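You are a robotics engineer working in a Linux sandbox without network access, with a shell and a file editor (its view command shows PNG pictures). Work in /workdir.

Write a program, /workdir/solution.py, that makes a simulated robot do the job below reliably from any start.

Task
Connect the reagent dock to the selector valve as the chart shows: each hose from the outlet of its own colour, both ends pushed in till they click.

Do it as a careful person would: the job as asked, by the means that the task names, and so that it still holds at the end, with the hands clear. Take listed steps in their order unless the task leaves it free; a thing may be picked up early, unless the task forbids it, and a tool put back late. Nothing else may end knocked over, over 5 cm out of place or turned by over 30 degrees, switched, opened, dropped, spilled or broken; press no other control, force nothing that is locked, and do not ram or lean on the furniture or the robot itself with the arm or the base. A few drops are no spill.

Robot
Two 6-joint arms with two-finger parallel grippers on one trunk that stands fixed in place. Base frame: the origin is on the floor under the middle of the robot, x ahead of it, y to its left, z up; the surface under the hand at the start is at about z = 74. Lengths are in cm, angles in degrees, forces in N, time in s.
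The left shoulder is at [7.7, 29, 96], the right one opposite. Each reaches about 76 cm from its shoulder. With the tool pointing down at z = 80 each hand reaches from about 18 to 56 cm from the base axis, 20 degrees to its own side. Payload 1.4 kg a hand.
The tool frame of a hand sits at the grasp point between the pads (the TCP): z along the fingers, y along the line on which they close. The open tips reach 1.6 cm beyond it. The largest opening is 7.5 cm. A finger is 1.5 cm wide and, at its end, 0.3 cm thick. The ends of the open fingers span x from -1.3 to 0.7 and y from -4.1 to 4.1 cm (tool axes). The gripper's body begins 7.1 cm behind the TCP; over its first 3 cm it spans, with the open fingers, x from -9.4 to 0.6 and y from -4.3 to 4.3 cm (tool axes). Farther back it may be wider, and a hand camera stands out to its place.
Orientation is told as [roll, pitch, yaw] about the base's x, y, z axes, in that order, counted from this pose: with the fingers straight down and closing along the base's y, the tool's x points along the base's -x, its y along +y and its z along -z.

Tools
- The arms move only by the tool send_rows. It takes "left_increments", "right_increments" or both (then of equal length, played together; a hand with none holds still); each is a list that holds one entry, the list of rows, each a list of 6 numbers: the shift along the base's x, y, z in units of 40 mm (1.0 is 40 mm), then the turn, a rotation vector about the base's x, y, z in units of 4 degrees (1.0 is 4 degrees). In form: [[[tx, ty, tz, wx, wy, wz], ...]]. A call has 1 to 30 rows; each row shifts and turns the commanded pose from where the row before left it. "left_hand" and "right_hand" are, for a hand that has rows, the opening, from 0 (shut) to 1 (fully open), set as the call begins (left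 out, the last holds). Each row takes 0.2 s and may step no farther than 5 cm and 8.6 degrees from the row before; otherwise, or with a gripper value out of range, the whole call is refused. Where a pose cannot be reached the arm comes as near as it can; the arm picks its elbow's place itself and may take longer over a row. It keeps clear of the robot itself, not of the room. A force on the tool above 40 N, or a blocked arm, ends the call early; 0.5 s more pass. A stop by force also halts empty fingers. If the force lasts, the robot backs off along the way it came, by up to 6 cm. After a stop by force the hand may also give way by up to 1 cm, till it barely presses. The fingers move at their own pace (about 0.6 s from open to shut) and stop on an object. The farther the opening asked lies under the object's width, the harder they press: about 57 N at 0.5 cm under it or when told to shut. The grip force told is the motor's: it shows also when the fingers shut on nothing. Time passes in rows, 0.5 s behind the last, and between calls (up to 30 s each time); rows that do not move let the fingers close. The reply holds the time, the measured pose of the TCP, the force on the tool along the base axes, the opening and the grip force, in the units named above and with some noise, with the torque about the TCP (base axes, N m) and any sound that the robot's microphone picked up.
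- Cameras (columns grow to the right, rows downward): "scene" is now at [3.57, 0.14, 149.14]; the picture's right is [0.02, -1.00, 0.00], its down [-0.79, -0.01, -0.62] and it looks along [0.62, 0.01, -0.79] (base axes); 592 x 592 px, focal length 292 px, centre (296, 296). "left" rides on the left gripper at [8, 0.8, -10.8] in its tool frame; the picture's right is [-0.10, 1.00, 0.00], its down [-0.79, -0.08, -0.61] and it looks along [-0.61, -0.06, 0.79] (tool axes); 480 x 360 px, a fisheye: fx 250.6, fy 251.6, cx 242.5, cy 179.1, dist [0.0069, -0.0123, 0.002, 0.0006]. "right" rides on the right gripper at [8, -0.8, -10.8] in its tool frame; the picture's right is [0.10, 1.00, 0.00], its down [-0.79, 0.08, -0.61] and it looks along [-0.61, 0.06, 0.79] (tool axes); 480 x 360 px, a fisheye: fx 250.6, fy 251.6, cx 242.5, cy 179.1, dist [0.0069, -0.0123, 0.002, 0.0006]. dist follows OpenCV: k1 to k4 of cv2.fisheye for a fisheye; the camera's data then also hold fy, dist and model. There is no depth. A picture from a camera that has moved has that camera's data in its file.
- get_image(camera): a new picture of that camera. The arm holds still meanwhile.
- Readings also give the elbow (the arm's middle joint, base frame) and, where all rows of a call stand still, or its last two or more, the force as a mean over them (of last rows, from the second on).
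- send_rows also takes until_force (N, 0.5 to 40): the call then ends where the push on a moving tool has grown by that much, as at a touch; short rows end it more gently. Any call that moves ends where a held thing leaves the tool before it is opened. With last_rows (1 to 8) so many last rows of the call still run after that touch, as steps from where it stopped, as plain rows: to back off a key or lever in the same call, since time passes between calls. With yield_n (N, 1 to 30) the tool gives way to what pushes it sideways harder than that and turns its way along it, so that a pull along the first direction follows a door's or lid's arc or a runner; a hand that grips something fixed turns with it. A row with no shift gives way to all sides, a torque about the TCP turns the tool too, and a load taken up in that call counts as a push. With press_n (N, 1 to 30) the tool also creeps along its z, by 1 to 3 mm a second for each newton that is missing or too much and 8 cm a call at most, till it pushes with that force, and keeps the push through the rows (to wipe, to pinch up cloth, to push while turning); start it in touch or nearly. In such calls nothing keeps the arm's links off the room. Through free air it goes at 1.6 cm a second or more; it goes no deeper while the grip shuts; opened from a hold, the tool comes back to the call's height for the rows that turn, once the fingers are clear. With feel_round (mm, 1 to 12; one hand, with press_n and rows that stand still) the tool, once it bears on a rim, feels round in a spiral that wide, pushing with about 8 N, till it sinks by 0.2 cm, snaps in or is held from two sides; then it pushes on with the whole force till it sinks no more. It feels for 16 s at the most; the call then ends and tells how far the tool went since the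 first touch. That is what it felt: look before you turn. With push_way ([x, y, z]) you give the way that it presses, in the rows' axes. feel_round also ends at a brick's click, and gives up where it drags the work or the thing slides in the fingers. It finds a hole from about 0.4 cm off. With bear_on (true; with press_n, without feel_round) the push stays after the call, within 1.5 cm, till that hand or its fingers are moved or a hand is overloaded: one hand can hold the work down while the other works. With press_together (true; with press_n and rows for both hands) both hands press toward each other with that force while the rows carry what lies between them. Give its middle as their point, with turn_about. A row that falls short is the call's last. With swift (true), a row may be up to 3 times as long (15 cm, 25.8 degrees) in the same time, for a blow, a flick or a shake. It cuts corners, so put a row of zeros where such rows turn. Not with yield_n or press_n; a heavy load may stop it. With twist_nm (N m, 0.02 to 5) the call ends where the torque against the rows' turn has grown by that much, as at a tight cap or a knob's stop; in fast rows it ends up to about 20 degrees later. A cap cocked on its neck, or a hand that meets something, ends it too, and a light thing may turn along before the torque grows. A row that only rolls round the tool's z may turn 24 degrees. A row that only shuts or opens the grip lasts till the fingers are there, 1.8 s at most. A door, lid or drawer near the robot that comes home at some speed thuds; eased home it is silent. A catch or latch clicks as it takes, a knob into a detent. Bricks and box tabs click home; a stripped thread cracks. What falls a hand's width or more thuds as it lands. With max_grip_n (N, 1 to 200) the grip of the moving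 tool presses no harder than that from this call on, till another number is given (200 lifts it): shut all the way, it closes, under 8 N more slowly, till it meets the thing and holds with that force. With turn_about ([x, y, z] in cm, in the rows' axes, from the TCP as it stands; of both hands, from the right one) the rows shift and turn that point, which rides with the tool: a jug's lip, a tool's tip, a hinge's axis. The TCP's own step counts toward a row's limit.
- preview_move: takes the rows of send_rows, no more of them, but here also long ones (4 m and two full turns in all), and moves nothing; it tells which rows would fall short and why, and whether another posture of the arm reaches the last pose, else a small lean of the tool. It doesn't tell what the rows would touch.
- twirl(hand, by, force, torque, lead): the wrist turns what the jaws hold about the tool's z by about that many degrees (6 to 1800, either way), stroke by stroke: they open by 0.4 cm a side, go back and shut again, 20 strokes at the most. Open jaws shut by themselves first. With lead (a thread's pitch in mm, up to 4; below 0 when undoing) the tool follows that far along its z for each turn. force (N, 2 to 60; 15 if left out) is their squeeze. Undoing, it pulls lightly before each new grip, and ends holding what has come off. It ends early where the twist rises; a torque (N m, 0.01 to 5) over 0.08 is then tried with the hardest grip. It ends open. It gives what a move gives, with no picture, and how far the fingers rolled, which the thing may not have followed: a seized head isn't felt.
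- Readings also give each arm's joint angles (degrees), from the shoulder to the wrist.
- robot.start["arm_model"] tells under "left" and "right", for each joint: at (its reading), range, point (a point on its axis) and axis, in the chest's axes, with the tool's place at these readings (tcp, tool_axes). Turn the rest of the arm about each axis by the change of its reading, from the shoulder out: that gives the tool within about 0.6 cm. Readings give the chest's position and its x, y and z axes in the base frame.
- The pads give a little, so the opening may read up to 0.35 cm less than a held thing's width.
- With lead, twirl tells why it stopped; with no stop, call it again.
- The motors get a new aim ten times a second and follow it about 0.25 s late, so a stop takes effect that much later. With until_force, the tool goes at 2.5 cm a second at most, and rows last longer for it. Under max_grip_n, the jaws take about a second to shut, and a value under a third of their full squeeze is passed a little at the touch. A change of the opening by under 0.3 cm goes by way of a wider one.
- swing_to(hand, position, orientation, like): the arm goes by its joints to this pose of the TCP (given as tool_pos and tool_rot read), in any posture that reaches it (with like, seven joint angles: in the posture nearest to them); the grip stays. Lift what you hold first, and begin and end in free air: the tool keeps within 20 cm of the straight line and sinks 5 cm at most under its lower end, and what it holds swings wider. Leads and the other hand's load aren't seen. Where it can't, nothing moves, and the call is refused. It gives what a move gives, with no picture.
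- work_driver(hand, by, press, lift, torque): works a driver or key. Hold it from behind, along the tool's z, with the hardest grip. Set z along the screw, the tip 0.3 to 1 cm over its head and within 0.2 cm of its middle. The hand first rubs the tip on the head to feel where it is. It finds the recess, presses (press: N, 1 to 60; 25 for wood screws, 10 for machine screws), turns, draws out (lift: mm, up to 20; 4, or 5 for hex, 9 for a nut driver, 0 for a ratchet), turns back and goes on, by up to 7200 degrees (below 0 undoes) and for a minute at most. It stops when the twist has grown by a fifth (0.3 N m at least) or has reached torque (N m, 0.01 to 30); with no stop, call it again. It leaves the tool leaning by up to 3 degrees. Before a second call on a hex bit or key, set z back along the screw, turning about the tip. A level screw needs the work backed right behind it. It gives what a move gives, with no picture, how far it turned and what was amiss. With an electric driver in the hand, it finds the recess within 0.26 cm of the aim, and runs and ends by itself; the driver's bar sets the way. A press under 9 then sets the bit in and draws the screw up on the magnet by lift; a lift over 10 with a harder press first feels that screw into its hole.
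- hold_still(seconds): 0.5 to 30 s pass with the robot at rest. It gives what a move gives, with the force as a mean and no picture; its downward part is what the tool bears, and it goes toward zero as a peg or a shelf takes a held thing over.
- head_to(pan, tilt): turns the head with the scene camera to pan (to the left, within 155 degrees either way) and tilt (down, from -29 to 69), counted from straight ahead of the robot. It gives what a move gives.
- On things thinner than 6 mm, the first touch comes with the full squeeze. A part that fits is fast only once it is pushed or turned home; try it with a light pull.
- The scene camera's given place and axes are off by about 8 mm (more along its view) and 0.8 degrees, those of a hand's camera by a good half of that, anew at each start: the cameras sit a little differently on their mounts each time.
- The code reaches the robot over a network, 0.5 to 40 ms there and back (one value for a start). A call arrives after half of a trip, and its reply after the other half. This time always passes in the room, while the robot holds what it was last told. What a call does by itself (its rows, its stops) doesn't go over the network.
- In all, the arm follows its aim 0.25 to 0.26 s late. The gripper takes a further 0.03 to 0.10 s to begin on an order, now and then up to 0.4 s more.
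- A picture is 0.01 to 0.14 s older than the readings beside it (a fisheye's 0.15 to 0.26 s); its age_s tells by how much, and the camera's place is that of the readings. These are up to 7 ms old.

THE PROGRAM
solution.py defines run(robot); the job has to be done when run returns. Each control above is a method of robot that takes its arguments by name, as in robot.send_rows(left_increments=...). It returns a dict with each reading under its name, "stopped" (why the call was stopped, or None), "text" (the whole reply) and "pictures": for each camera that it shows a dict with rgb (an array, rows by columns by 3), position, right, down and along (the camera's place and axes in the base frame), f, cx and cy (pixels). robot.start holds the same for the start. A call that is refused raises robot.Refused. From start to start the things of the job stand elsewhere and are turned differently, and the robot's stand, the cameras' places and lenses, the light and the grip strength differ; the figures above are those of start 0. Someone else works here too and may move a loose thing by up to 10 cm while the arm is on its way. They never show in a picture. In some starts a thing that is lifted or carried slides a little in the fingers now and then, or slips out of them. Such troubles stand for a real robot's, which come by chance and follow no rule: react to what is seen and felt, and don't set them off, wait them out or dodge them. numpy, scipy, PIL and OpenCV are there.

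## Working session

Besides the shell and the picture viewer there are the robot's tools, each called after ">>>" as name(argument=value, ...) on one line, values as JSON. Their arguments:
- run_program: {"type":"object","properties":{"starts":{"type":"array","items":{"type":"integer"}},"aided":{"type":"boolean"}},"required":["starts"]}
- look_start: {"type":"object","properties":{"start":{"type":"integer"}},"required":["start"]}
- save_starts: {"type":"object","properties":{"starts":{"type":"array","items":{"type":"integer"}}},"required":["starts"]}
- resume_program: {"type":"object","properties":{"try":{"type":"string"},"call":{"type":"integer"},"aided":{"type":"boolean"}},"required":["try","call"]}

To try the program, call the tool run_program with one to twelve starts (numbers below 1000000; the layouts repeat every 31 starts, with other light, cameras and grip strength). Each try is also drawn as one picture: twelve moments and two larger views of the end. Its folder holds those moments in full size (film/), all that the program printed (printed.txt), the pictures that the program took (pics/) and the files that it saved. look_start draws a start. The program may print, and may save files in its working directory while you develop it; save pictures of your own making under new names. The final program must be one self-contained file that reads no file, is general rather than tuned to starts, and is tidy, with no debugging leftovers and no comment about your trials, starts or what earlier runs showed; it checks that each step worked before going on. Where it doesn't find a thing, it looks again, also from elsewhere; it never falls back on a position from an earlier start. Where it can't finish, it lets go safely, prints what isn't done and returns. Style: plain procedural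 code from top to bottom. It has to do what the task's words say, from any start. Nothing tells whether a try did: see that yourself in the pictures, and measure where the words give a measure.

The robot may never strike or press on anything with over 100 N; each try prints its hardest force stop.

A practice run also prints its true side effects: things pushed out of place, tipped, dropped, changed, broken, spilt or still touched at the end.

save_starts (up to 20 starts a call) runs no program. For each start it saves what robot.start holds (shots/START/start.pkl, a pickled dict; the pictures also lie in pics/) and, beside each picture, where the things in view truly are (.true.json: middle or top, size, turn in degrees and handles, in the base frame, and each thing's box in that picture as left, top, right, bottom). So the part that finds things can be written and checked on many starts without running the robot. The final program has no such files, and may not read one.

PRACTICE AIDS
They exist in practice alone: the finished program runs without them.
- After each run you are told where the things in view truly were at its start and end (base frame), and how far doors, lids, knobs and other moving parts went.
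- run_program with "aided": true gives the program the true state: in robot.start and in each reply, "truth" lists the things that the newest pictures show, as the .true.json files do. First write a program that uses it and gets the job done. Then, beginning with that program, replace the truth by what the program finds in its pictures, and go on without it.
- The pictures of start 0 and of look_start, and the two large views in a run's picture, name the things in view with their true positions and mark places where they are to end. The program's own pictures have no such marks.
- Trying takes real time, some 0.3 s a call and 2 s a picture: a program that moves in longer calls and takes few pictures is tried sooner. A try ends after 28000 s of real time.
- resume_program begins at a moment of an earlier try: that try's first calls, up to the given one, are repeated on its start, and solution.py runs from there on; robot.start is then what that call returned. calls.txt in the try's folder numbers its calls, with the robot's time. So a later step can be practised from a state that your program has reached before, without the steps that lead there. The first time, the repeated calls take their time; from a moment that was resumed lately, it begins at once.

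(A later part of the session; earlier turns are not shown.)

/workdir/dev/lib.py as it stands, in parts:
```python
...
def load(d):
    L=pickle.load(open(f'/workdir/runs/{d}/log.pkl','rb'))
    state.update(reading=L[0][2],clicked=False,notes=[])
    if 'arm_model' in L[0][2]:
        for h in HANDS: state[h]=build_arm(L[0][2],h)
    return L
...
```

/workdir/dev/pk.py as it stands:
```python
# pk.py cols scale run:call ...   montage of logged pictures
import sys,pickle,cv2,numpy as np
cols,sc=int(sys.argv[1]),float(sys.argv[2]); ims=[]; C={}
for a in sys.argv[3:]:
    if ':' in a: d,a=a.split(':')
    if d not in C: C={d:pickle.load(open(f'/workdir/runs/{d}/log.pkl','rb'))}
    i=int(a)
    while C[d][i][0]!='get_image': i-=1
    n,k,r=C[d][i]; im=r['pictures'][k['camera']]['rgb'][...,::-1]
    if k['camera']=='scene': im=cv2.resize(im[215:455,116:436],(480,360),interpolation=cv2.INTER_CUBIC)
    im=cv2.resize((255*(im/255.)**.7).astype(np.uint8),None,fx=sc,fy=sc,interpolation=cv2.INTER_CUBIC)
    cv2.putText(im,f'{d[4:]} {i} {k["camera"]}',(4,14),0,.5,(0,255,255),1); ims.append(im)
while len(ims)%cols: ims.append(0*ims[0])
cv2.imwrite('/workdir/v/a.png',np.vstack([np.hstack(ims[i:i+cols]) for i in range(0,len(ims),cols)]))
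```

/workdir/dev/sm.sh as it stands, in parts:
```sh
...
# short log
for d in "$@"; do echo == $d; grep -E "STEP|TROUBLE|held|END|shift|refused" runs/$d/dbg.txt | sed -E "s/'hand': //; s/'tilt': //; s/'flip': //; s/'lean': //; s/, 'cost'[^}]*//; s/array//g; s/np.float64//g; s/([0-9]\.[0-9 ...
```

>>> run_program(starts=[86,37,43,55,102,103,104,628442,134,133,165,135], aided=true)

```text
start 86: the program ran to its end; ended at 1179 s after 914 calls; force stops 1, the hardest at 40 N; side effects: none; picture: runs/055_start86/film.png
truly, at the start (base frame, cm): blue hose middle [39.0, 26.8, 74.3]; blue coupling middle [43.4, 53.7, 74.7], turned -8.0 degrees; blue coupling middle [36.1, -0.1, 74.7], turned -3.0 degrees; green hose middle [38.7, 5.5, 74.3]; green coupling middle [42.7, 32.5, 74.7], turned -7.0 degrees; green coupling middle [35.1, -21.4, 74.6], turned -6.0 degrees; red hose middle [33.9, 14.6, 74.7]; red coupling middle [32.7, 41.7, 74.6], turned 2.0 degrees; red coupling middle [41.1, -11.0, 74.6], turned 29.0 degrees; purple hose middle [47.7, 10.6, 74.3]; purple coupling middle [48.1, 37.8, 74.7], turned 0.0 degrees; purple coupling middle [47.8, -16.7, 74.6], turned 0.0 degrees; orange hose middle [35.4, 7.3, 74.3]; orange coupling middle [29.9, 33.5, 74.6], turned 25.0 degrees; orange coupling middle [40.7, -19.3, 74.6], turned 4.0 degrees; reagent dock middle [58.4, 29.2, 77.3], turned -94.0 degrees
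truly, at the end (base frame, cm): blue hose middle [55.5, 20.0, 85.2]; blue coupling middle [54.9, 39.8, 81.4], turned 152.0 degrees; blue coupling middle [57.7, 5.6, 81.4], turned -122.0 degrees; green hose middle [54.1, 15.9, 82.0]; green coupling middle [54.5, 34.7, 81.4], turned -161.0 degrees; green coupling middle [55.3, -2.5, 81.4], turned 146.0 degrees; red hose middle [50.2, 17.6, 79.7]; red coupling middle [54.2, 29.5, 81.4], turned 108.0 degrees; red coupling middle [58.8, 9.6, 81.5], turned -156.0 degrees; purple hose middle [53.9, 8.9, 81.4]; purple coupling middle [53.8, 24.3, 81.4], turned 155.0 degrees; purple coupling middle [54.1, -6.5, 81.4], turned -172.0 degrees; orange hose middle [51.0, 9.2, 79.5]; orange coupling middle [53.5, 19.2, 81.4], turned 154.0 degrees; orange coupling middle [56.4, 1.6, 81.4], turned -170.0 degrees
Trying again: the fingers do not get down round the blue coupling
Trying again: another hose lies against the blue coupling
Trying again: the arm was stopped: stopped in row 1 (right hand): the force on the tool passed its limit at 40 N (the readings are from after the stop); the commanded pose is now the measured one
Trying again: another hose lies against the green coupling
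Trying again: the blue coupling does not click into the valve
Trying again: the blue coupling does not lie as it seemed to

start 37: the program ran to its end; ended at 642 s after 478 calls; force stops 0; side effects: none; picture: runs/055_start37/film.png
truly, at the start (base frame, cm): blue hose middle [31.7, 12.0, 74.3]; blue coupling middle [32.0, 39.3, 74.7], turned 1.0 degrees; blue coupling middle [32.0, -15.3, 74.6], turned 0.0 degrees; green hose middle [40.9, 0.1, 74.3]; green coupling middle [36.8, 27.0, 74.7], turned 10.0 degrees; green coupling middle [45.6, -26.7, 74.6], turned 3.0 degrees; red hose middle [28.1, 4.3, 74.3]; red coupling middle [25.0, 31.4, 74.7], turned 8.0 degrees; red coupling middle [31.7, -22.7, 74.6], turned 7.0 degrees; purple hose middle [41.6, 9.7, 74.3]; purple coupling middle [41.3, 36.8, 74.7], turned 10.0 degrees; purple coupling middle [41.2, -17.5, 74.6], turned 2.0 degrees; orange hose middle [35.1, 11.0, 74.3]; orange coupling middle [35.4, 38.3, 74.7], turned 1.0 degrees; orange coupling middle [35.4, -16.3, 74.6], turned 0.0 degrees; reagent dock middle [52.9, 24.4, 77.3], turned -96.0 degrees
truly, at the end (base frame, cm): blue hose middle [48.8, 19.0, 85.0]; blue coupling middle [49.8, 35.2, 81.4], turned -163.0 degrees; blue coupling middle [47.3, -0.8, 81.4], turned -157.0 degrees; green hose middle [53.2, 11.1, 87.8]; green coupling middle [49.3, 30.1, 81.4], turned -161.0 degrees; green coupling middle [47.3, -9.2, 81.4], turned -158.0 degrees; red hose middle [45.9, 17.0, 81.7]; red coupling middle [48.6, 24.9, 81.4], turned 155.0 degrees; red coupling middle [47.3, 3.4, 81.4], turned -157.0 degrees; purple hose middle [46.3, 3.9, 80.9]; purple coupling middle [48.1, 19.7, 81.4], turned -162.0 degrees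; purple coupling middle [47.3, -13.4, 81.4], turned -148.0 degrees; orange hose middle [47.2, 5.2, 81.0]; orange coupling middle [47.6, 14.6, 81.4], turned 156.0 degrees; orange coupling middle [47.3, -5.0, 81.4], turned -111.0 degrees; head block middle [30.0, 62.6, 74.7], turned -90.0 degrees

start 43: the program ran to its end; ended at 860 s after 663 calls; force stops 0; side effects: none; picture: runs/055_start43/film.png
truly, at the start (base frame, cm): blue hose middle [30.3, -3.4, 74.3]; blue coupling middle [31.7, 23.9, 74.7], turned -2.0 degrees; blue coupling middle [29.4, -30.6, 74.6], turned -2.0 degrees; green hose middle [47.6, -1.6, 74.3]; green coupling middle [44.8, 25.4, 74.7], turned 8.0 degrees; green coupling middle [51.2, -28.5, 74.6], turned 5.0 degrees; red hose middle [35.6, 13.1, 74.3]; red coupling middle [40.4, 39.9, 74.7], turned -9.0 degrees; red coupling middle [31.3, -13.8, 74.6], turned -10.0 degrees; purple hose middle [47.4, -0.3, 74.3]; purple coupling middle [48.5, 27.0, 74.7], turned 0.0 degrees; purple coupling middle [46.8, -27.5, 74.6], turned 2.0 degrees; orange hose middle [36.5, 0.0, 74.3]; orange coupling middle [39.3, 27.1, 74.7], turned -5.0 degrees; orange coupling middle [34.1, -27.1, 74.6], turned -5.0 degrees; head block middle [35.0, 57.6, 74.7], turned -90.0 degrees
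truly, at the end (base frame, cm): blue hose middle [54.4, 14.5, 85.2]; blue coupling middle [54.9, 29.9, 81.4], turned -158.0 degrees; blue coupling middle [54.4, -5.2, 81.4], turned -156.0 degrees; green hose middle [60.2, 6.5, 85.7]; green coupling middle [54.7, 24.7, 81.4], turned -158.0 degrees; green coupling middle [54.3, -13.6, 81.4], turned -158.0 degrees; red hose middle [51.6, 7.4, 81.0]; red coupling middle [54.4, 19.5, 81.4], turned 155.0 degrees; red coupling middle [54.5, -1.0, 81.4], turned -171.0 degrees; purple hose middle [53.8, -1.4, 83.2]; purple coupling middle [54.2, 14.3, 81.4], turned 158.0 degrees; purple coupling middle [54.3, -17.8, 81.4], turned 170.0 degrees; orange hose middle [51.9, -4.5, 80.7]; orange coupling middle [54.0, 9.1, 81.4], turned 158.0 degrees; orange coupling middle [54.4, -9.4, 81.4], turned -158.0 degrees; head block middle [35.0, 57.6, 74.7], turned -90.0 degrees
Trying again: the purple coupling sits badly in the fingers
Trying again: another hose lies against the orange coupling
Trying again: the fingers did not get the orange coupling
Trying again: another hose lies against the red coupling

start 55: the program ran to its end; ended at 886 s after 718 calls; force stops 0; side effects: none; picture: runs/055_start55/film.png
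truly, at the start (base frame, cm): blue hose middle [39.0, 26.8, 74.3]; blue coupling middle [43.4, 53.7, 74.7], turned -8.0 degrees; blue coupling middle [36.1, -0.1, 74.7], turned -3.0 degrees; green hose middle [38.7, 5.5, 74.3]; green coupling middle [42.7, 32.5, 74.7], turned -7.0 degrees; green coupling middle [35.1, -21.4, 74.6], turned -6.0 degrees; red hose middle [33.9, 14.6, 74.7]; red coupling middle [32.7, 41.7, 74.6], turned 2.0 degrees; red coupling middle [41.1, -11.0, 74.6], turned 29.0 degrees; purple hose middle [47.7, 10.6, 74.3]; purple coupling middle [48.1, 37.8, 74.7], turned 0.0 degrees; purple coupling middle [47.8, -16.7, 74.6], turned 0.0 degrees; orange hose middle [35.4, 7.3, 74.3]; orange coupling middle [29.9, 33.5, 74.6], turned 25.0 degrees; orange coupling middle [40.7, -19.3, 74.6], turned 4.0 degrees; reagent dock middle [58.4, 29.2, 77.3], turned -94.0 degrees
truly, at the end (base frame, cm): blue hose middle [55.7, 24.0, 83.7]; blue coupling middle [54.9, 39.9, 81.4], turned -114.0 degrees; blue coupling middle [57.6, 5.6, 81.4], turned -173.0 degrees; green hose middle [54.5, 15.6, 83.8]; green coupling middle [54.4, 34.7, 81.4], turned -159.0 degrees; green coupling middle [55.2, -2.5, 81.4], turned 99.0 degrees; red hose middle [50.5, 19.1, 80.2]; red coupling middle [54.1, 29.5, 81.4], turned 109.0 degrees; red coupling middle [58.8, 9.6, 81.4], turned -163.0 degrees; purple hose middle [55.0, 8.8, 82.7]; purple coupling middle [53.8, 24.3, 81.4], turned 156.0 degrees; purple coupling middle [54.1, -6.5, 81.4], turned -170.0 degrees; orange hose middle [51.6, 8.1, 79.9]; orange coupling middle [53.4, 19.2, 81.4], turned 158.0 degrees; orange coupling middle [56.4, 1.6, 81.4], turned -171.0 degrees
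Trying again: another hose lies against the blue coupling

start 102: the program ran to its end; ended at 659 s after 500 calls; force stops 0; side effects: none; picture: runs/055_start102/film.png
truly, at the start (base frame, cm): blue hose middle [34.0, 22.0, 74.3]; blue coupling middle [37.5, 49.1, 74.7], turned -6.0 degrees; blue coupling middle [30.9, -5.0, 74.6], turned -7.0 degrees; green hose middle [38.5, 8.0, 74.3]; green coupling middle [38.8, 35.3, 74.7], turned 1.0 degrees; green coupling middle [38.8, -19.3, 74.6], turned 0.0 degrees; red hose middle [27.8, 14.3, 74.3]; red coupling middle [31.2, 41.4, 74.7], turned -6.0 degrees; red coupling middle [24.7, -12.8, 74.6], turned -7.0 degrees; purple hose middle [42.6, 7.3, 74.3]; purple coupling middle [42.2, 34.5, 74.7], turned 2.0 degrees; purple coupling middle [43.5, -20.0, 74.6], turned 1.0 degrees; orange hose middle [35.6, 14.7, 74.3]; orange coupling middle [38.0, 41.9, 74.7], turned -4.0 degrees; orange coupling middle [33.7, -12.5, 74.6], turned -4.0 degrees; reagent dock middle [52.0, 25.6, 77.3], turned -91.0 degrees
truly, at the end (base frame, cm): blue hose middle [49.8, 16.1, 85.5]; blue coupling middle [47.9, 36.1, 81.4], turned 156.0 degrees; blue coupling middle [49.9, -1.4, 81.4], turned 153.0 degrees; green hose middle [48.6, 10.7, 82.6]; green coupling middle [47.9, 30.9, 81.4], turned 157.0 degrees; green coupling middle [49.4, -9.7, 81.4], turned 153.0 degrees; red hose middle [49.2, 9.5, 84.6]; red coupling middle [47.8, 25.7, 81.4], turned 156.0 degrees; red coupling middle [50.3, 2.8, 81.4], turned 153.0 degrees; purple hose middle [51.7, 4.5, 85.0]; purple coupling middle [47.8, 20.5, 81.4], turned -164.0 degrees; purple coupling middle [49.0, -13.9, 81.4], turned 154.0 degrees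; orange hose middle [48.2, 3.4, 81.9]; orange coupling middle [47.7, 15.3, 81.4], turned 157.0 degrees; orange coupling middle [49.6, -5.5, 81.4], turned -118.0 degrees; head block middle [30.0, 62.6, 74.7], turned -90.0 degrees

start 103: the program ran to its end; ended at 767 s after 596 calls; force stops 0; side effects: none; picture: runs/055_start103/film.png
truly, at the start (base frame, cm): blue hose middle [38.5, 24.9, 74.4]; blue coupling middle [45.7, 50.7, 74.6], turned -13.0 degrees; blue coupling middle [35.5, -1.9, 74.6], turned -8.0 degrees; green hose middle [44.6, 5.5, 74.3]; green coupling middle [44.8, 32.7, 74.7], turned 1.0 degrees; green coupling middle [44.7, -21.8, 74.6], turned 0.0 degrees; red hose middle [30.0, 14.8, 74.3]; red coupling middle [28.6, 42.0, 74.7], turned 5.0 degrees; red coupling middle [31.9, -12.4, 74.6], turned 3.0 degrees; purple hose middle [48.1, 22.6, 74.3]; purple coupling middle [50.2, 49.8, 74.7], turned -3.0 degrees; purple coupling middle [46.5, -4.6, 74.6], turned -4.0 degrees; orange hose middle [41.5, 15.0, 74.3]; orange coupling middle [40.0, 41.6, 74.6], turned 21.0 degrees; orange coupling middle [38.9, -12.0, 74.6], turned -4.0 degrees; reagent dock middle [57.8, 30.1, 77.3], turned -88.0 degrees
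truly, at the end (base frame, cm): blue hose middle [54.7, 21.6, 87.3]; blue coupling middle [53.1, 40.3, 81.3], turned 160.0 degrees; blue coupling middle [56.0, 4.0, 81.4], turned 160.0 degrees; green hose middle [59.3, 16.3, 88.6]; green coupling middle [53.3, 35.1, 81.4], turned -155.0 degrees; green coupling middle [56.4, -4.4, 81.4], turned -156.0 degrees; red hose middle [52.9, 23.7, 82.4]; red coupling middle [53.5, 30.0, 81.3], turned -155.0 degrees; red coupling middle [55.8, 8.2, 81.4], turned -156.0 degrees; purple hose middle [60.2, 10.7, 87.7]; purple coupling middle [53.8, 24.8, 81.4], turned 161.0 degrees; purple coupling middle [56.6, -8.6, 81.4], turned -101.0 degrees; orange hose middle [57.9, 8.5, 86.1]; orange coupling middle [54.0, 19.6, 81.4], turned 160.0 degrees; orange coupling middle [56.2, -0.2, 81.4], turned -150.0 degrees
Trying again: another hose lies against the green coupling
Trying again: the fingers did not get the green coupling

start 104: the program ran to its end; ended at 665 s after 529 calls; force stops 0; side effects: none; picture: runs/055_start104/film.png
truly, at the start (base frame, cm): blue hose middle [31.7, 12.0, 74.3]; blue coupling middle [32.0, 39.3, 74.7], turned 1.0 degrees; blue coupling middle [32.0, -15.3, 74.6], turned 0.0 degrees; green hose middle [38.5, 8.0, 74.3]; green coupling middle [38.8, 35.3, 74.7], turned 1.0 degrees; green coupling middle [38.8, -19.3, 74.6], turned 0.0 degrees; red hose middle [29.2, -0.8, 74.3]; red coupling middle [25.2, 26.2, 74.7], turned 10.0 degrees; red coupling middle [33.7, -27.7, 74.6], turned 9.0 degrees; purple hose middle [42.2, 14.8, 74.3]; purple coupling middle [42.7, 42.0, 74.7], turned 0.0 degrees; purple coupling middle [42.3, -12.5, 74.6], turned 0.0 degrees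; orange hose middle [35.5, 16.1, 74.3]; orange coupling middle [35.8, 43.3, 74.7], turned 1.0 degrees; orange coupling middle [35.6, -11.2, 74.6], turned 0.0 degrees; reagent dock middle [53.3, 25.4, 77.3], turned -88.0 degrees
truly, at the end (base frame, cm): blue hose middle [49.6, 18.5, 85.2]; blue coupling middle [48.8, 35.7, 81.4], turned -156.0 degrees; blue coupling middle [51.1, -0.8, 81.4], turned -168.0 degrees; green hose middle [54.1, 11.9, 87.1]; green coupling middle [48.9, 30.5, 81.4], turned -155.0 degrees; green coupling middle [49.5, -9.0, 81.4], turned -172.0 degrees; red hose middle [47.8, 17.5, 81.9]; red coupling middle [49.1, 25.3, 81.4], turned -155.0 degrees; red coupling middle [51.9, 3.3, 81.4], turned -169.0 degrees; purple hose middle [56.7, 2.9, 83.3]; purple coupling middle [49.3, 20.1, 81.4], turned 143.0 degrees; purple coupling middle [48.6, -13.1, 81.4], turned -169.0 degrees; orange hose middle [52.3, 6.2, 81.3]; orange coupling middle [49.4, 14.9, 81.4], turned 159.0 degrees; orange coupling middle [50.3, -4.9, 81.4], turned -79.0 degrees; head block middle [30.0, 62.6, 74.7], turned -90.0 degrees

start 628442: the program ran to its end; ended at 859 s after 684 calls; force stops 0; side effects: none; picture: runs/055_start628442/film.png
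truly, at the start (base frame, cm): blue hose middle [38.5, 24.9, 74.4]; blue coupling middle [45.7, 50.7, 74.6], turned -13.0 degrees; blue coupling middle [35.5, -1.9, 74.6], turned -8.0 degrees; green hose middle [44.6, 5.5, 74.3]; green coupling middle [44.8, 32.7, 74.7], turned 1.0 degrees; green coupling middle [44.7, -21.8, 74.6], turned 0.0 degrees; red hose middle [30.0, 14.8, 74.3]; red coupling middle [28.6, 42.0, 74.7], turned 5.0 degrees; red coupling middle [31.9, -12.4, 74.6], turned 3.0 degrees; purple hose middle [48.1, 22.6, 74.3]; purple coupling middle [50.2, 49.8, 74.7], turned -3.0 degrees; purple coupling middle [46.5, -4.6, 74.6], turned -4.0 degrees; orange hose middle [41.5, 15.0, 74.3]; orange coupling middle [40.0, 41.6, 74.6], turned 21.0 degrees; orange coupling middle [38.9, -12.0, 74.6], turned -4.0 degrees; reagent dock middle [57.8, 30.1, 77.3], turned -88.0 degrees
truly, at the end (base frame, cm): blue hose middle [54.1, 21.9, 87.0]; blue coupling middle [53.0, 40.5, 81.4], turned -157.0 degrees; blue coupling middle [56.0, 4.0, 81.4], turned 116.0 degrees; green hose middle [59.3, 16.6, 88.4]; green coupling middle [53.1, 35.3, 81.4], turned -170.0 degrees; green coupling middle [56.4, -4.4, 81.4], turned -156.0 degrees; red hose middle [51.9, 23.5, 82.1]; red coupling middle [53.1, 30.1, 81.4], turned -155.0 degrees; red coupling middle [55.8, 8.2, 81.4], turned -156.0 degrees; purple hose middle [61.0, 9.9, 86.6]; purple coupling middle [53.2, 24.9, 81.4], turned 159.0 degrees; purple coupling middle [56.6, -8.6, 81.4], turned -111.0 degrees; orange hose middle [55.1, 11.5, 82.2]; orange coupling middle [53.3, 19.7, 81.4], turned 162.0 degrees; orange coupling middle [56.2, -0.2, 81.4], turned -153.0 degrees; reagent dock middle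 [57.4, 30.2, 77.3], turned -89.0 degrees
Trying again: the purple coupling sits badly in the fingers
Trying again: the orange coupling does not lie as it seemed to
Trying again: the orange coupling does not lie as it seemed to

start 134: the program ran to its end; ended at 783 s after 607 calls; force stops 0; side effects: none; picture: runs/055_start134/film.png
truly, at the start (base frame, cm): blue hose middle [38.5, 24.9, 74.4]; blue coupling middle [45.7, 50.7, 74.6], turned -13.0 degrees; blue coupling middle [35.5, -1.9, 74.6], turned -8.0 degrees; green hose middle [44.6, 5.5, 74.3]; green coupling middle [44.8, 32.7, 74.7], turned 1.0 degrees; green coupling middle [44.7, -21.8, 74.6], turned 0.0 degrees; red hose middle [30.0, 14.8, 74.3]; red coupling middle [28.6, 42.0, 74.7], turned 5.0 degrees; red coupling middle [31.9, -12.4, 74.6], turned 3.0 degrees; purple hose middle [48.1, 22.6, 74.3]; purple coupling middle [50.2, 49.8, 74.7], turned -3.0 degrees; purple coupling middle [46.5, -4.6, 74.6], turned -4.0 degrees; orange hose middle [41.5, 15.0, 74.3]; orange coupling middle [40.0, 41.6, 74.6], turned 21.0 degrees; orange coupling middle [38.9, -12.0, 74.6], turned -4.0 degrees; reagent dock middle [57.8, 30.1, 77.3], turned -88.0 degrees
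truly, at the end (base frame, cm): blue hose middle [61.0, 21.4, 86.9]; blue coupling middle [53.1, 40.3, 81.4], turned 160.0 degrees; blue coupling middle [56.0, 4.0, 81.4], turned 159.0 degrees; green hose middle [59.7, 16.6, 87.7]; green coupling middle [53.3, 35.1, 81.4], turned -154.0 degrees; green coupling middle [56.4, -4.4, 81.4], turned -157.0 degrees; red hose middle [53.8, 24.0, 83.1]; red coupling middle [53.6, 29.9, 81.4], turned -154.0 degrees; red coupling middle [55.8, 8.2, 81.4], turned -158.0 degrees; purple hose middle [61.2, 9.8, 87.4]; purple coupling middle [53.8, 24.8, 81.4], turned 161.0 degrees; purple coupling middle [56.6, -8.6, 81.4], turned -106.0 degrees; orange hose middle [62.8, 13.1, 85.6]; orange coupling middle [54.0, 19.6, 81.4], turned 161.0 degrees; orange coupling middle [56.2, -0.2, 81.4], turned -152.0 degrees
Trying again: the purple coupling does not lie as it seemed to
Trying again: another hose lies against the purple coupling
Trying again: another hose lies against the green coupling

start 133: the program ran to its end; ended at 694 s after 526 calls; force stops 0; side effects: none; picture: runs/055_start133/film.png
truly, at the start (base frame, cm): blue hose middle [34.0, 22.0, 74.3]; blue coupling middle [37.5, 49.1, 74.7], turned -6.0 degrees; blue coupling middle [30.9, -5.0, 74.6], turned -7.0 degrees; green hose middle [38.5, 8.0, 74.3]; green coupling middle [38.8, 35.3, 74.7], turned 1.0 degrees; green coupling middle [38.8, -19.3, 74.6], turned 0.0 degrees; red hose middle [27.8, 14.3, 74.3]; red coupling middle [31.2, 41.4, 74.7], turned -6.0 degrees; red coupling middle [24.7, -12.8, 74.6], turned -7.0 degrees; purple hose middle [42.6, 7.3, 74.3]; purple coupling middle [42.2, 34.5, 74.7], turned 2.0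 degrees; purple coupling middle [43.5, -20.0, 74.6], turned 1.0 degrees; orange hose middle [35.6, 14.7, 74.3]; orange coupling middle [38.0, 41.9, 74.7], turned -4.0 degrees; orange coupling middle [33.7, -12.5, 74.6], turned -4.0 degrees; reagent dock middle [52.0, 25.6, 77.3], turned -91.0 degrees
truly, at the end (base frame, cm): blue hose middle [49.0, 16.1, 87.1]; blue coupling middle [47.9, 36.0, 81.4], turned 155.0 degrees; blue coupling middle [50.0, -1.4, 81.4], turned 154.0 degrees; green hose middle [53.2, 11.7, 87.1]; green coupling middle [47.9, 30.9, 81.4], turned -164.0 degrees; green coupling middle [49.3, -9.7, 81.4], turned -163.0 degrees; red hose middle [48.2, 9.9, 83.4]; red coupling middle [47.8, 25.7, 81.4], turned 156.0 degrees; red coupling middle [50.3, 2.8, 81.4], turned 155.0 degrees; purple hose middle [48.2, 4.1, 81.0]; purple coupling middle [47.8, 20.5, 81.4], turned 155.0 degrees; purple coupling middle [49.0, -13.9, 81.4], turned -100.0 degrees; orange hose middle [50.8, 6.7, 81.2]; orange coupling middle [47.7, 15.3, 81.4], turned 157.0 degrees; orange coupling middle [49.7, -5.6, 81.4], turned -72.0 degrees; head block middle [30.0, 62.6, 74.7], turned -90.0 degrees
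Trying again: another hose lies against the green coupling

start 165: the program ran to its end; ended at 778 s after 601 calls; force stops 0; side effects: none; picture: runs/055_start165/film.png
truly, at the start (base frame, cm): blue hose middle [38.5, 24.9, 74.4]; blue coupling middle [45.7, 50.7, 74.6], turned -13.0 degrees; blue coupling middle [35.5, -1.9, 74.6], turned -8.0 degrees; green hose middle [44.6, 5.5, 74.3]; green coupling middle [44.8, 32.7, 74.7], turned 1.0 degrees; green coupling middle [44.7, -21.8, 74.6], turned 0.0 degrees; red hose middle [30.0, 14.8, 74.3]; red coupling middle [28.6, 42.0, 74.7], turned 5.0 degrees; red coupling middle [31.9, -12.4, 74.6], turned 3.0 degrees; purple hose middle [48.1, 22.6, 74.3]; purple coupling middle [50.2, 49.8, 74.7], turned -3.0 degrees; purple coupling middle [46.5, -4.6, 74.6], turned -4.0 degrees; orange hose middle [41.5, 15.0, 74.3]; orange coupling middle [40.0, 41.6, 74.6], turned 21.0 degrees; orange coupling middle [38.9, -12.0, 74.6], turned -4.0 degrees; reagent dock middle [57.8, 30.1, 77.3], turned -88.0 degrees
truly, at the end (base frame, cm): blue hose middle [60.8, 21.2, 87.0]; blue coupling middle [53.1, 40.3, 81.4], turned 159.0 degrees; blue coupling middle [56.1, 4.0, 81.4], turned 163.0 degrees; green hose middle [59.7, 16.3, 87.6]; green coupling middle [53.3, 35.1, 81.4], turned -156.0 degrees; green coupling middle [56.4, -4.4, 81.4], turned -156.0 degrees; red hose middle [53.0, 23.6, 82.5]; red coupling middle [53.6, 29.9, 81.4], turned -156.0 degrees; red coupling middle [55.8, 8.2, 81.4], turned -156.0 degrees; purple hose middle [61.3, 9.8, 87.5]; purple coupling middle [53.8, 24.8, 81.4], turned 160.0 degrees; purple coupling middle [56.6, -8.6, 81.4], turned -102.0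 degrees; orange hose middle [62.9, 13.6, 85.6]; orange coupling middle [54.0, 19.6, 81.4], turned -156.0 degrees; orange coupling middle [56.2, -0.2, 81.4], turned 160.0 degrees
Trying again: another hose lies against the green coupling
Trying again: the fingers did not get the green coupling

start 135: the program ran to its end; ended at 668 s after 524 calls; force stops 0; side effects: none; picture: runs/055_start135/film.png
truly, at the start (base frame, cm): blue hose middle [31.7, 12.0, 74.3]; blue coupling middle [32.0, 39.3, 74.7], turned 1.0 degrees; blue coupling middle [32.0, -15.3, 74.6], turned 0.0 degrees; green hose middle [38.5, 8.0, 74.3]; green coupling middle [38.8, 35.3, 74.7], turned 1.0 degrees; green coupling middle [38.8, -19.3, 74.6], turned 0.0 degrees; red hose middle [29.2, -0.8, 74.3]; red coupling middle [25.2, 26.2, 74.7], turned 10.0 degrees; red coupling middle [33.7, -27.7, 74.6], turned 9.0 degrees; purple hose middle [42.2, 14.8, 74.3]; purple coupling middle [42.7, 42.0, 74.7], turned 0.0 degrees; purple coupling middle [42.3, -12.5, 74.6], turned 0.0 degrees; orange hose middle [35.5, 16.1, 74.3]; orange coupling middle [35.8, 43.3, 74.7], turned 1.0 degrees; orange coupling middle [35.6, -11.2, 74.6], turned 0.0 degrees; reagent dock middle [53.3, 25.4, 77.3], turned -88.0 degrees
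truly, at the end (base frame, cm): blue hose middle [50.6, 19.8, 86.3]; blue coupling middle [48.8, 35.7, 81.4], turned -152.0 degrees; blue coupling middle [51.1, -0.8, 81.4], turned -167.0 degrees; green hose middle [54.4, 11.9, 87.1]; green coupling middle [48.9, 30.5, 81.4], turned -154.0 degrees; green coupling middle [49.5, -9.0, 81.4], turned -167.0 degrees; red hose middle [47.5, 16.9, 81.5]; red coupling middle [49.0, 25.3, 81.4], turned -155.0 degrees; red coupling middle [51.9, 3.4, 81.4], turned -166.0 degrees; purple hose middle [55.0, 4.6, 86.7]; purple coupling middle [49.3, 20.1, 81.4], turned 158.0 degrees; purple coupling middle [48.6, -13.1, 81.4], turned -123.0 degrees; orange hose middle [52.5, 6.2, 81.3]; orange coupling middle [49.4, 14.9, 81.4], turned 160.0 degrees; orange coupling middle [50.3, -4.9, 81.4], turned -80.0 degrees; head block middle [30.0, 62.6, 74.7], turned -90.0 degrees
```

```bash
cd /workdir; for s in 86 628442; do echo == $s; grep -E "STEP|TROUBLE|high|lifted" runs/055_start$s/dbg.txt | sed -E "s/np.float64//; s/'(hand|tilt|flip|lean|cost)': //g; s/(\.[0-9][0-9])[0-9]+/\1/g" | cut -c1-190; done; echo; for s in 43 55 103 134 133 165; do echo == $s; grep -A7 -E "high from" runs/055_start$s/dbg.txt | grep -E "high|gap|lifted" | cut -c1-120; grep -B1 "high from" runs/055_start$s/dbg.txt | grep off; done
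```

```text
== 86
  11    38    9.8 STEP purple dock [47.6 35.5 74.7] 87.7 {'left', 0.0, False, -10.0, 0.83} shift (array([44.6, 35.6, 74.7]), 81.02) true ([48.1, 37.8, 74.7], 0.0, 90)
  35    95   46.7 STEP purple dock [45.1  35.75 74.7 ] 74.39 {'left', 27.0, False, 0.0, (0.0)} plug  true ([45.5, 37.9, 74.7], -13.0, 90)
  74   221  100.8 STEP purple valve [ 47.35 -15.25  74.7 ] -78.72 {'right', 27.0, False, 8.0, (1.0)} plug  true ([47.8, -13.5, 74.6], 8.0, 90)
 116   319  158.2 STEP blue dock [43.1 51.5 74.7] 78.87 {'left', 0.0, True, 0.0, 0.0} shift (array([44.6, 47.6, 74.7]), 85.88) true ([43.4, 53.7, 74.7], -8.0, 90)
 127   338  173.6 TROUBLE the fingers do not get down round the blue coupling
 132   347  180.4 STEP blue dock [43.1 51.5 74.7] 78.97 {'left', 12.0, True, 0.0, 0.6} shift (array([44.6, 47.6, 74.7]), 86.01) true ([43.4, 53.7, 74.7], -8.0, 90)
 168   404  222.5 STEP blue dock [45.1  47.75 74.7 ] 74.25 {'left', 0.0, True, 0.0, 0.0} shift (array([42.6, 47.6, 74.7]), 83.72) true ([45.7, 50.0, 74.7], -13.0, 89)
 192   448  253.6 STEP blue dock [43.35 47.75 74.7 ] 72.83 {'left', 0.0, True, 0.0, 0.0} shift (array([38.6, 47.6, 74.7]), 91.29) true ([43.7, 49.9, 74.7], -14.0, 90)
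 216   495  285.1 STEP blue valve [36.85 -4.   74.7 ] -75.74 {'right', 27.0, False, 0.0, (0.0)} plug  true ([36.8, -2.4, 74.7], 2.0, 88)
 227   526  302.0 TROUBLE another hose lies against the blue coupling
 232   547  309.1 STEP blue valve [36.85 -4.   74.7 ] -79.2 {'right', 0.0, False, 0.0, 0.0} shift (array([ 32.6, -10.4,  74.7]), -93.89) true ([36.9, -2.3, 74.7], 1.0, 87)
 243   574  326.4   high from [36.24 -1.5  75.87] 0.37 [-4.4, -4.7, 6.7]
 244   579  327.8   high at [36.1  -1.62 76.2 ] [-1.0, -0.3, -4.3]
 250   597  331.8   lifted 1.16 [0.09 0.03 1.5 ]
 258   617  340.3 TROUBLE the arm was stopped: stopped in row 1 (right hand): the force on the tool passed its limit at 40 N (the readings are from after the stop); the commanded pose is now
 263   627  348.3 STEP red dock [32.1 39.5 74.7] 81.77 {'left', 27.0, False, 0.0, (0.0)} plug  true ([32.5, 41.5, 74.6], -6.0, 90)
 305   728  403.9 STEP red valve [ 39.1  -11.25  74.7 ] -77.51 {'right', 27.0, False, 0.0, (0.0)} plug  true ([39.4, -9.5, 74.7], -1.0, 85)
 350   862  463.2 STEP orange dock [32.35 27.75 74.7 ] 136.4 {'left', 27.0, False, 0.0, (0.0)} plug  true ([32.4, 29.8, 74.6], 47.0, 90)
 393  1006  517.8 STEP orange valve [ 40.1  -19.75  74.7 ] -87.84 {'right', 27.0, False, 0.0, (0.0)} plug  true ([40.5, -17.9, 74.6], -2.0, 90)
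 465  1212  603.9 STEP green valve [ 34.6  -22.25  74.7 ] -108.6 {'right', 27.0, False, 0.0, (0.0)} plug  true ([34.8, -20.3, 74.6], 158.0, 90)
 505  1324  654.8 STEP green dock [42.6  27.75 74.7 ] 99.78 {'left', 27.0, False, 0.0, (0.0)} plug  true ([43.0, 30.0, 74.6], -172.0, 90)
 519  1364  673.2 TROUBLE another hose lies against the green coupling
 524  1382  681.6 STEP green dock [42.6  27.75 74.7 ] 100.42 {'left', 0.0, False, 0.0, 0.0} shift (array([38.6, 27.6, 74.7]), 114.68) true ([43.0, 30.0, 74.6], -172.0, 90)
 535  1402  697.1   high from [42.88 29.73 75.42] 0.45 [0.3, 0.3, 5.6]
 536  1405  698.5   high at [42.45 29.75 75.98] [-0.3, -0.2, -5.5]
 542  1420  702.5   lifted 1.18 [ 0.28 -0.14  1.72]
 554  1449  717.0 STEP green dock [38.6 28.  74.7] 114.72 {'left', 27.0, False, 0.0, (0.0)} plug  true ([38.9, 30.2, 74.7], -158.0, 89)
 594  1563  767.0 STEP blue valve [33.85 -9.25 74.7 ] -128.76 {'left', 27.0, False, 0.0, (0.0)} plug  true ([33.9, -7.6, 74.6], -42.0, 90)
 733  2087  929.8 TROUBLE the blue coupling does not click into the valve
 738  2102  938.0 STEP blue dock [39.6  32.75 74.7 ] 104.2 {'left', 27.0, False, 0.0, (0.0)} plug  true ([39.8, 35.0, 74.6], 15.0, 90)
 781  2233  994.1 STEP blue valve [51.35  5.75 74.7 ] 135.56 {'right', 27.0, True, 20.0, 3.01} shift (array([39.6,  7.6, 74.7]), 133.19) true ([51.3, 7.6, 75.8], -161.0, 50)
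 784  2242 1003.9 TROUBLE the blue coupling does not lie as it seemed to
 789  2253 1014.0 STEP blue valve [51.35  5.75 74.7 ] 111.12 {'right', 12.0, True, 26.0, 6.26, 'tight': 'neck'} shift (array([40.6,  9.6, 74.7]), 114.15) true ([51.3, 7.6, 75.8], -161.0, 50)
 813  2379 1048.6 STEP blue valve [44.35  7.   74.7 ] 142.05 {'left', 0.0, False, 0.0, 0.0} shift (array([36.6, 13.6, 74.7]), 141.05) true ([44.2, 8.8, 75.4], -147.0, 69)
 840  2497 1085.0 STEP blue valve [43.6 10.5 74.7] 139.83 {'left', 0.0, False, 0.0, 0.0} shift (array([34.6, 15.6, 74.7]), 144.16) true ([43.7, 12.5, 75.0], -144.0, 74)
 867  2587 1118.8 STEP blue valve [38.1 16.5 74.7] 124.14 {'right', 27.0, False, 0.0, (0.0)} plug  true ([38.3, 18.7, 74.7], -151.0, 90)
== 628442
  11    39    9.8 STEP purple dock [50.3  52.25 74.7 ] 83.85 {'left', 0.0, True, 0.0, (0.41)} shift (array([41.8, 53.6, 74.7]), 94.96) true ([50.2, 49.8, 74.7], -3.0, 90)
  37   116   49.6 STEP purple dock [42.55 53.   74.7 ] 87.04 {'left', 27.0, False, 0.0, (2.06)} plug  true ([42.7, 50.8, 74.7], 4.0, 90)
  89   257  114.5 STEP purple valve [47.55  0.75 74.7 ] -74.44 {'right', 27.0, False, 21.0, (2.62)} plug  true ([47.3, -1.2, 74.6], 13.0, 90)
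 104   284  134.9 TROUBLE the purple coupling sits badly in the fingers
 109   296  142.5 STEP purple valve [47.55  0.75 74.7 ] -72.24 {'right', 0.0, True, 0.0, 0.0} shift (array([42.8, -0.4, 74.7]), -72.64) true ([47.5, -1.2, 74.6], 15.0, 90)
 135   340  177.6 STEP purple valve [43.05 -0.75 74.7 ] -73.05 {'right', 27.0, False, 8.0, (1.53)} plug  true ([42.8, -2.4, 74.6], 15.0, 90)
 176   437  232.8 STEP green valve [ 45.3 -20.   74.7] -88.79 {'right', 27.0, False, 0.0, (0.0)} plug  true ([44.7, -21.6, 74.6], -3.0, 90)
 220   546  289.1 STEP green dock [44.55 33.75 74.7 ] 91.56 {'left', 27.0, False, 0.0, (0.0)} plug  true ([44.4, 31.7, 74.7], 1.0, 90)
 284   723  366.9 STEP blue dock [40.8 54.  74.7] 93.37 {'left', 27.0, False, 0.0, (0.0)} plug  true ([41.0, 51.7, 74.6], -175.0, 90)
 323   820  417.2 STEP blue valve [34.8  2.5 74.7] -104.17 {'left', 27.0, False, 0.0, (0.0)} plug  true ([34.6, 0.8, 74.6], 166.0, 90)
 375   963  481.5 STEP orange dock [41.55 32.25 74.7 ] 53.78 {'left', 27.0, False, 0.0, (2.90)} plug  true ([41.3, 30.1, 74.6], 146.0, 90)
 380   976  493.2 TROUBLE the orange coupling does not lie as it seemed to
 386   988  503.9 STEP orange dock [41.55 32.25 74.7 ] -121.17 {'left', 0.0, False, 0.0, 0.0} shift (array([38.8, 33.6, 74.7]), -114.47) true ([41.3, 30.1, 74.6], 146.0, 90)
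 411  1040  534.6 STEP orange dock [38.55 33.75 74.7 ] 46.28 {'left', 0.0, True, 0.0, 0.0} shift (array([34.8, 35.6, 74.7]), 62.46) true ([38.3, 31.7, 74.7], 137.0, 90)
 416  1054  545.6 TROUBLE the orange coupling does not lie as it seemed to
 421  1063  551.8 STEP orange dock [38.55 33.75 74.7 ] -130.39 {'left', 27.0, False, 15.0, (1.87)} plug  true ([38.3, 31.7, 74.7], 137.0, 90)
 520  1341  662.3 STEP orange valve [39.3 -1.5 74.7] -125.67 {'left', 27.0, False, 0.0, (0.0)} plug  true ([38.6, -3.4, 74.6], -34.0, 90)
 575  1447  727.1 STEP red valve [ 32.3  -10.75  74.7 ] -84.07 {'right', 27.0, False, 0.0, (0.0)} plug  true ([31.9, -12.4, 74.6], 3.0, 90)
 643  1589  808.8 STEP red dock [27.8  42.25 74.7 ] 119.61 {'left', 27.0, False, 0.0, (0.0)} plug  true ([27.9, 40.7, 74.6], -151.0, 90)

== 43
 270   658  369.1   high from [39.71 27.01 75.71] 0.44 [-1.4, 0.0, 7.1]
 271   661  370.6   high at [39.61 27.03 76.3 ] [3.3, -0.5, -4.1]
 273   665  372.5   gap 0.0
 292   697  401.1   high from [39.95 26.1  75.52] 0.59 [-0.7, 1.4, 7.3]
 293   700  402.6   high at [40.12 26.11 76.22] [0.4, 0.7, -5.8]
 296   706  404.5   gap 1.18
 299   711  406.7   lifted 1.18 [-0.79 -0.25  1.99]
 465  1139  622.5   high from [ 31.84 -10.91  75.97] -0.03 [-2.7, -1.5, 10.9]
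 465  1139  622.5   high at [ 31.84 -10.91  75.97] [-2.7, -1.5, 10.9]
 468  1149  624.7   gap 1.17
 471  1158  626.8   lifted 1.17 [-0.02  0.02  1.65]
 270   658  369.1   off 0.23 0.02 0.16 True
 292   697  401.1   off -1.41 0.11 0.3 True
 465  1139  622.5   off 0.7 0.02 0.07 True
== 55
 172   434  230.5   high from [35.91 -0.88 75.95] 0.23 [-3.3, -4.3, 5.8]
 173   437  231.9   high at [35.97 -0.86 76.16] [6.9, 7.8, -1.8]
 176   447  233.8   gap 1.22
 179   454  235.8   lifted 1.22 [-0.09  0.04  1.51]
 172   434  230.5   off 0.44 0.16 0.04 True
== 103
 108   335  150.9   high from [44.19 31.24 75.63] 0.27 [0.0, -0.7, 7.0]
 109   338  152.3   high at [44.89 31.12 76.29] [-1.4, -0.2, -5.4]
 111   344  154.2   gap 0.02
 138   397  188.0   high from [44.98 31.53 75.98] -0.19 [-0.7, 0.1, 9.0]
 138   397  188.0   high at [44.98 31.53 75.98] [-0.7, 0.1, 9.0]
 141   407  190.1   gap 1.21
 144   415  192.4   lifted 1.2 [ 0.17 -0.03  1.54]
 108   335  150.9   off 0.4 0.23 0.16 True
 138   397  188.0   off 0.78 0.24 0.04 True
== 134
  73   202  104.8   high from [43.22 52.31 77.05] 0.46 [-7.8, -3.4, 2.5]
  74   203  106.2   high at [42.79 52.2  77.2 ] [-3.8, -1.4, -2.9]
  77   209  108.0   gap 1.2
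  80   214  110.1   lifted 1.2 [0.21 0.09 1.55]
 160   384  220.4   high from [43.64 32.78 75.66] 0.28 [-10.1, 1.0, 6.6]
 161   388  221.8   high at [43.01 32.88 75.88] [-3.7, -0.4, -2.6]
 164   396  223.6   gap 1.18
 167   401  225.7   lifted 1.18 [0.09 0.08 1.57]
  73   202  104.8   off 0.13 0.13 0.05 True
 160   384  220.4   off 0.39 0.09 0.02 True
== 133
 197   535  267.9   high from [39.02 32.63 75.84] 0.24 [-1.5, -1.5, 9.5]
 198   540  269.2   high at [38.89 32.64 76.06] [2.4, -1.5, -3.3]
 201   549  271.1   gap 1.19
 204   558  273.2   lifted 1.19 [0.38 0.13 1.46]
 197   535  267.9   off 0.43 0.22 0.19 True
== 165
 104   290  144.1   high from [43.94 31.2  75.63] 0.25 [-5.7, 0.7, 6.7]
 105   294  145.4   high at [44.34 31.15 76.48] [-4.2, -0.1, -2.9]
 107   299  147.3   gap 0.0
 124   330  171.6   high from [44.07 31.83 75.94] 0.42 [0.6, 1.3, 10.2]
 125   334  173.0   high at [43.71 31.87 76.1 ] [8.2, 1.7, -3.2]
 128   345  174.9   gap 1.19
 131   351  177.0   lifted 1.18 [0.44 0.09 0.46]
 104   290  144.1   off 0.42 0.11 0.08 True
 124   330  171.6   off 0.17 0.57 0.32 True
```

```bash
cd /workdir && awk '$1>=250 && $1<=259' runs/055_start86/dbg.txt | cut -c1-160; awk '$1>=220 && $1<=238' runs/055_start628442/dbg.txt | grep -vE "STEP" | cut -c1-150;  awk '$1>=594 && $1<=733' runs/055_start86/dbg.txt | grep -E "held|push|no click|near" | cut -c1-170; python3 - <<'E'
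import pickle
for d,a,b in (('055_start628442',220,290),('055_start86',594,740)):
    L=pickle.load(open('/workdir/runs/%s/log.pkl'%d,'rb'))
    print([(i,k['camera'][0]) for i,(n,k,r) in enumerate(L) if n=='get_image' and a<=i<=b])
for i in range(251,259):
    n,k,r=L[i]; print(i,n,r['right_tool_pos'],r['right_force'],r['right_finger_gap'],k.get('right_hand'))
E
```

```text
 250   597  331.8   lifted 1.16 [0.09 0.03 1.5 ]
 252   603  334.2     down 1.7 -0.09 [-0.16  0.    0.  ] [-0.5, 0.2, 3.8]
 253   607  335.4     down 0.7 -0.11 [-0.17  0.01  0.  ] [-0.9, 1.2, 3.9]
 254   610  336.5     down 0.0 -0.15 [-0.2  -0.06  0.  ] [0.1, 1.1, 3.9]
 255   612  337.4     down -0.4 0.01 [0.02 0.11 0.  ] [-6.7, -4.4, 2.3]
 256   615  338.3     down -0.8 0.21 [0.11 0.23 0.  ] [-3.7, -1.0, 6.6]
 257   616  339.5     down -1.2 0.57 [0.12 0.2  0.  ] [-0.6, 1.3, 8.8]
 258   617  340.3 TROUBLE the arm was stopped: stopped in row 1 (right hand): the force on the tool passed its limit at 40 N (the readings are from after the st
 220   544  289.1   follow dock (array([0., 0., 0.]), np.float64(0.0), np.float32(0.99))
 220   544  289.1   follow valve (array([-0.2,  0.2,  0. ]), np.float64(0.0), np.float32(0.66))
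 223   555  297.6   look (array([43.52, 32.35, 74.3 ]), 95) agree 1.0 true ([44.4, 31.7, 74.7], 1.0, 90)
 223   555  297.6   rooms [1.0, 1.6]
 226   559  300.5   look (array([43.65, 32.37, 74.3 ]), 95) agree 1.0 true ([44.4, 31.7, 74.7], 1.0, 90)
 227   560  301.8     down 1.7 -0.09 [0.06 0.14 0.  ] [-6.2, 2.9, 3.6]
 228   562  303.0     down 0.7 -0.14 [-0.03  0.15  0.  ] [-7.3, 2.6, 3.0]
 229   563  303.9     down 0.0 0.26 [-0.02  0.17  0.  ] [-6.7, 3.0, 6.0]
 231   567  304.8   look (array([43.51, 32.42, 74.3 ]), 95) agree 1.0 true ([44.2, 31.8, 74.7], -178.0, 90)
 231   567  304.8   off 0.11 0.11 0.13 True
 233   574  306.7   look (array([43.61, 32.48, 74.31]), 94) agree 1.0 true ([44.3, 31.8, 74.7], 178.0, 90)
 233   574  306.7   gap 1.28
 233   574  306.7   held [ 0.02 -0.2   1.14] ahead 0.54 below 1.0 nose [ 2.43 -0.12  2.37] gap 1.28
 238   609  315.1   wide (array([53.5 , 34.29, 79.02]), array([-4.28,  2.44, -0.18])) (np.float64(0.8961755221986386), array([1.  , 0.97, 1.  , 0.83, 
 609  1585  786.1   held [-0.42  0.1   1.56] ahead 0.34 below 1.58 nose [1.98 0.07 2.8 ] gap 1.21
 616  1618  796.4   near None [0, 0] nose [55.13  5.41 83.12] true ([54.7, 5.7, 85.5], -172.0, 5)
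 619  1626  799.9   near None [0, 0] nose [56.95  5.16 81.99] true ([56.6, 5.6, 84.4], -173.0, 5)
 628  1657  810.8     push [56.71  5.1  79.62] [-10.3, 4.5, 17.9] ([56.5, 5.3, 82.6], -173.0, 3) ['stops so far: 1, the hardest at 40 N']
 629  1660  811.7     no click, depth 0.11
 636  1687  820.2   near None [0, 0] nose [54.99  5.3  83.31] true ([54.7, 5.9, 85.5], -173.0, 5)
 639  1695  823.5   near None [0, 0] nose [57.    5.23 81.91] true ([56.5, 5.5, 84.3], -173.0, 4)
 680  1851  866.6   near (array([57.42,  4.59, 80.52]), array([-6.46,  1.32, -0.43])) (np.float64(0.7390175860760344), array([0.69, 0.81, 0.81, 0.81, 0.81])) nose [55.1  
 683  1859  870.1   near None [0, 0] nose [56.87  4.7  82.56] true ([56.4, 5.0, 84.9], -173.0, 4)
 689  1882  878.4     push [52.37  7.3  73.44] [-9.4, 3.9, 20.4] ([52.3, 7.5, 76.4], -172.0, 10) ['stops so far: 1, the hardest at 40 N']
 690  1885  879.4     no click, depth 3.39
 703  1938  894.5     push [51.51  7.7  73.42] [-7.3, 2.6, 21.3] ([51.5, 8.0, 76.4], -173.0, 7) ['stops so far: 1, the hardest at 40 N']
 704  1940  895.4     no click, depth 3.4
 717  2010  910.5     push [51.05  7.76 73.49] [-0.5, 0.6, 21.2] ([51.0, 8.1, 76.5], -173.0, 7) ['stops so far: 1, the hardest at 40 N']
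 718  2013  911.5     no click, depth 3.4
 731  2077  926.7     push [51.1   7.68 73.48] [-3.4, 1.9, 20.0] ([51.1, 8.1, 76.4], -173.0, 7) ['stops so far: 1, the hardest at 40 N']
 732  2083  928.8     push [50.95  7.8  73.18] [-3.4, 1.4, 25.5] ([51.1, 8.1, 76.4], -173.0, 7) ['stops so far: 1, the hardest at 40 N']
[(220, 's'), (223, 'l'), (226, 'l'), (231, 'l'), (233, 'l'), (238, 'l'), (240, 'l'), (243, 'l'), (284, 's'), (287, 'l'), (290, 'l')]
[(594, 's'), (597, 'l'), (601, 'l'), (607, 'l'), (609, 'l'), (614, 'l'), (616, 'l'), (619, 'l'), (633, 'l'), (636, 'l'), (639, 'l'), (677, 'l'), (680, 'l'), (683, 'l'), (692, 'l'), (694, 'l'), (696, 'l'), (698, 'l'), (700, 'l'), (706, 'l'), (708, 'l'), (710, 'l'), (712, 'l'), (714, 'l'), (720, 'l'), (722, 'l'), (724, 'l'), (726, 'l'), (728, 'l'), (738, 's')]
251 send_rows [31.34, -8.43, 78.8] [3.7, 5.5, -2.5] 1.16 None
252 send_rows [31.73, -8.01, 78.11] [-0.5, 0.2, 3.8] 1.16 None
253 send_rows [31.72, -8.0, 77.09] [-0.9, 1.2, 3.9] 1.16 None
254 send_rows [31.69, -8.07, 76.35] [0.1, 1.1, 3.9] 1.16 None
255 send_rows [31.91, -7.9, 76.11] [-6.7, -4.4, 2.3] 1.16 None
256 send_rows [32.0, -7.78, 75.91] [-3.7, -1.0, 6.6] 1.16 None
257 send_rows [32.01, -7.81, 75.87] [-0.6, 1.3, 8.8] 1.16 None
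258 send_rows [31.9, -7.87, 75.59] [-0.7, 0.2, 1.6] 2.69 0.36
```

```bash
cd /workdir && python3 dev/pk.py 4 0.9 055_start628442:231 233 238 284 055_start86:607 614 616 619 677 680 683 692
```

```text
(no output)
```

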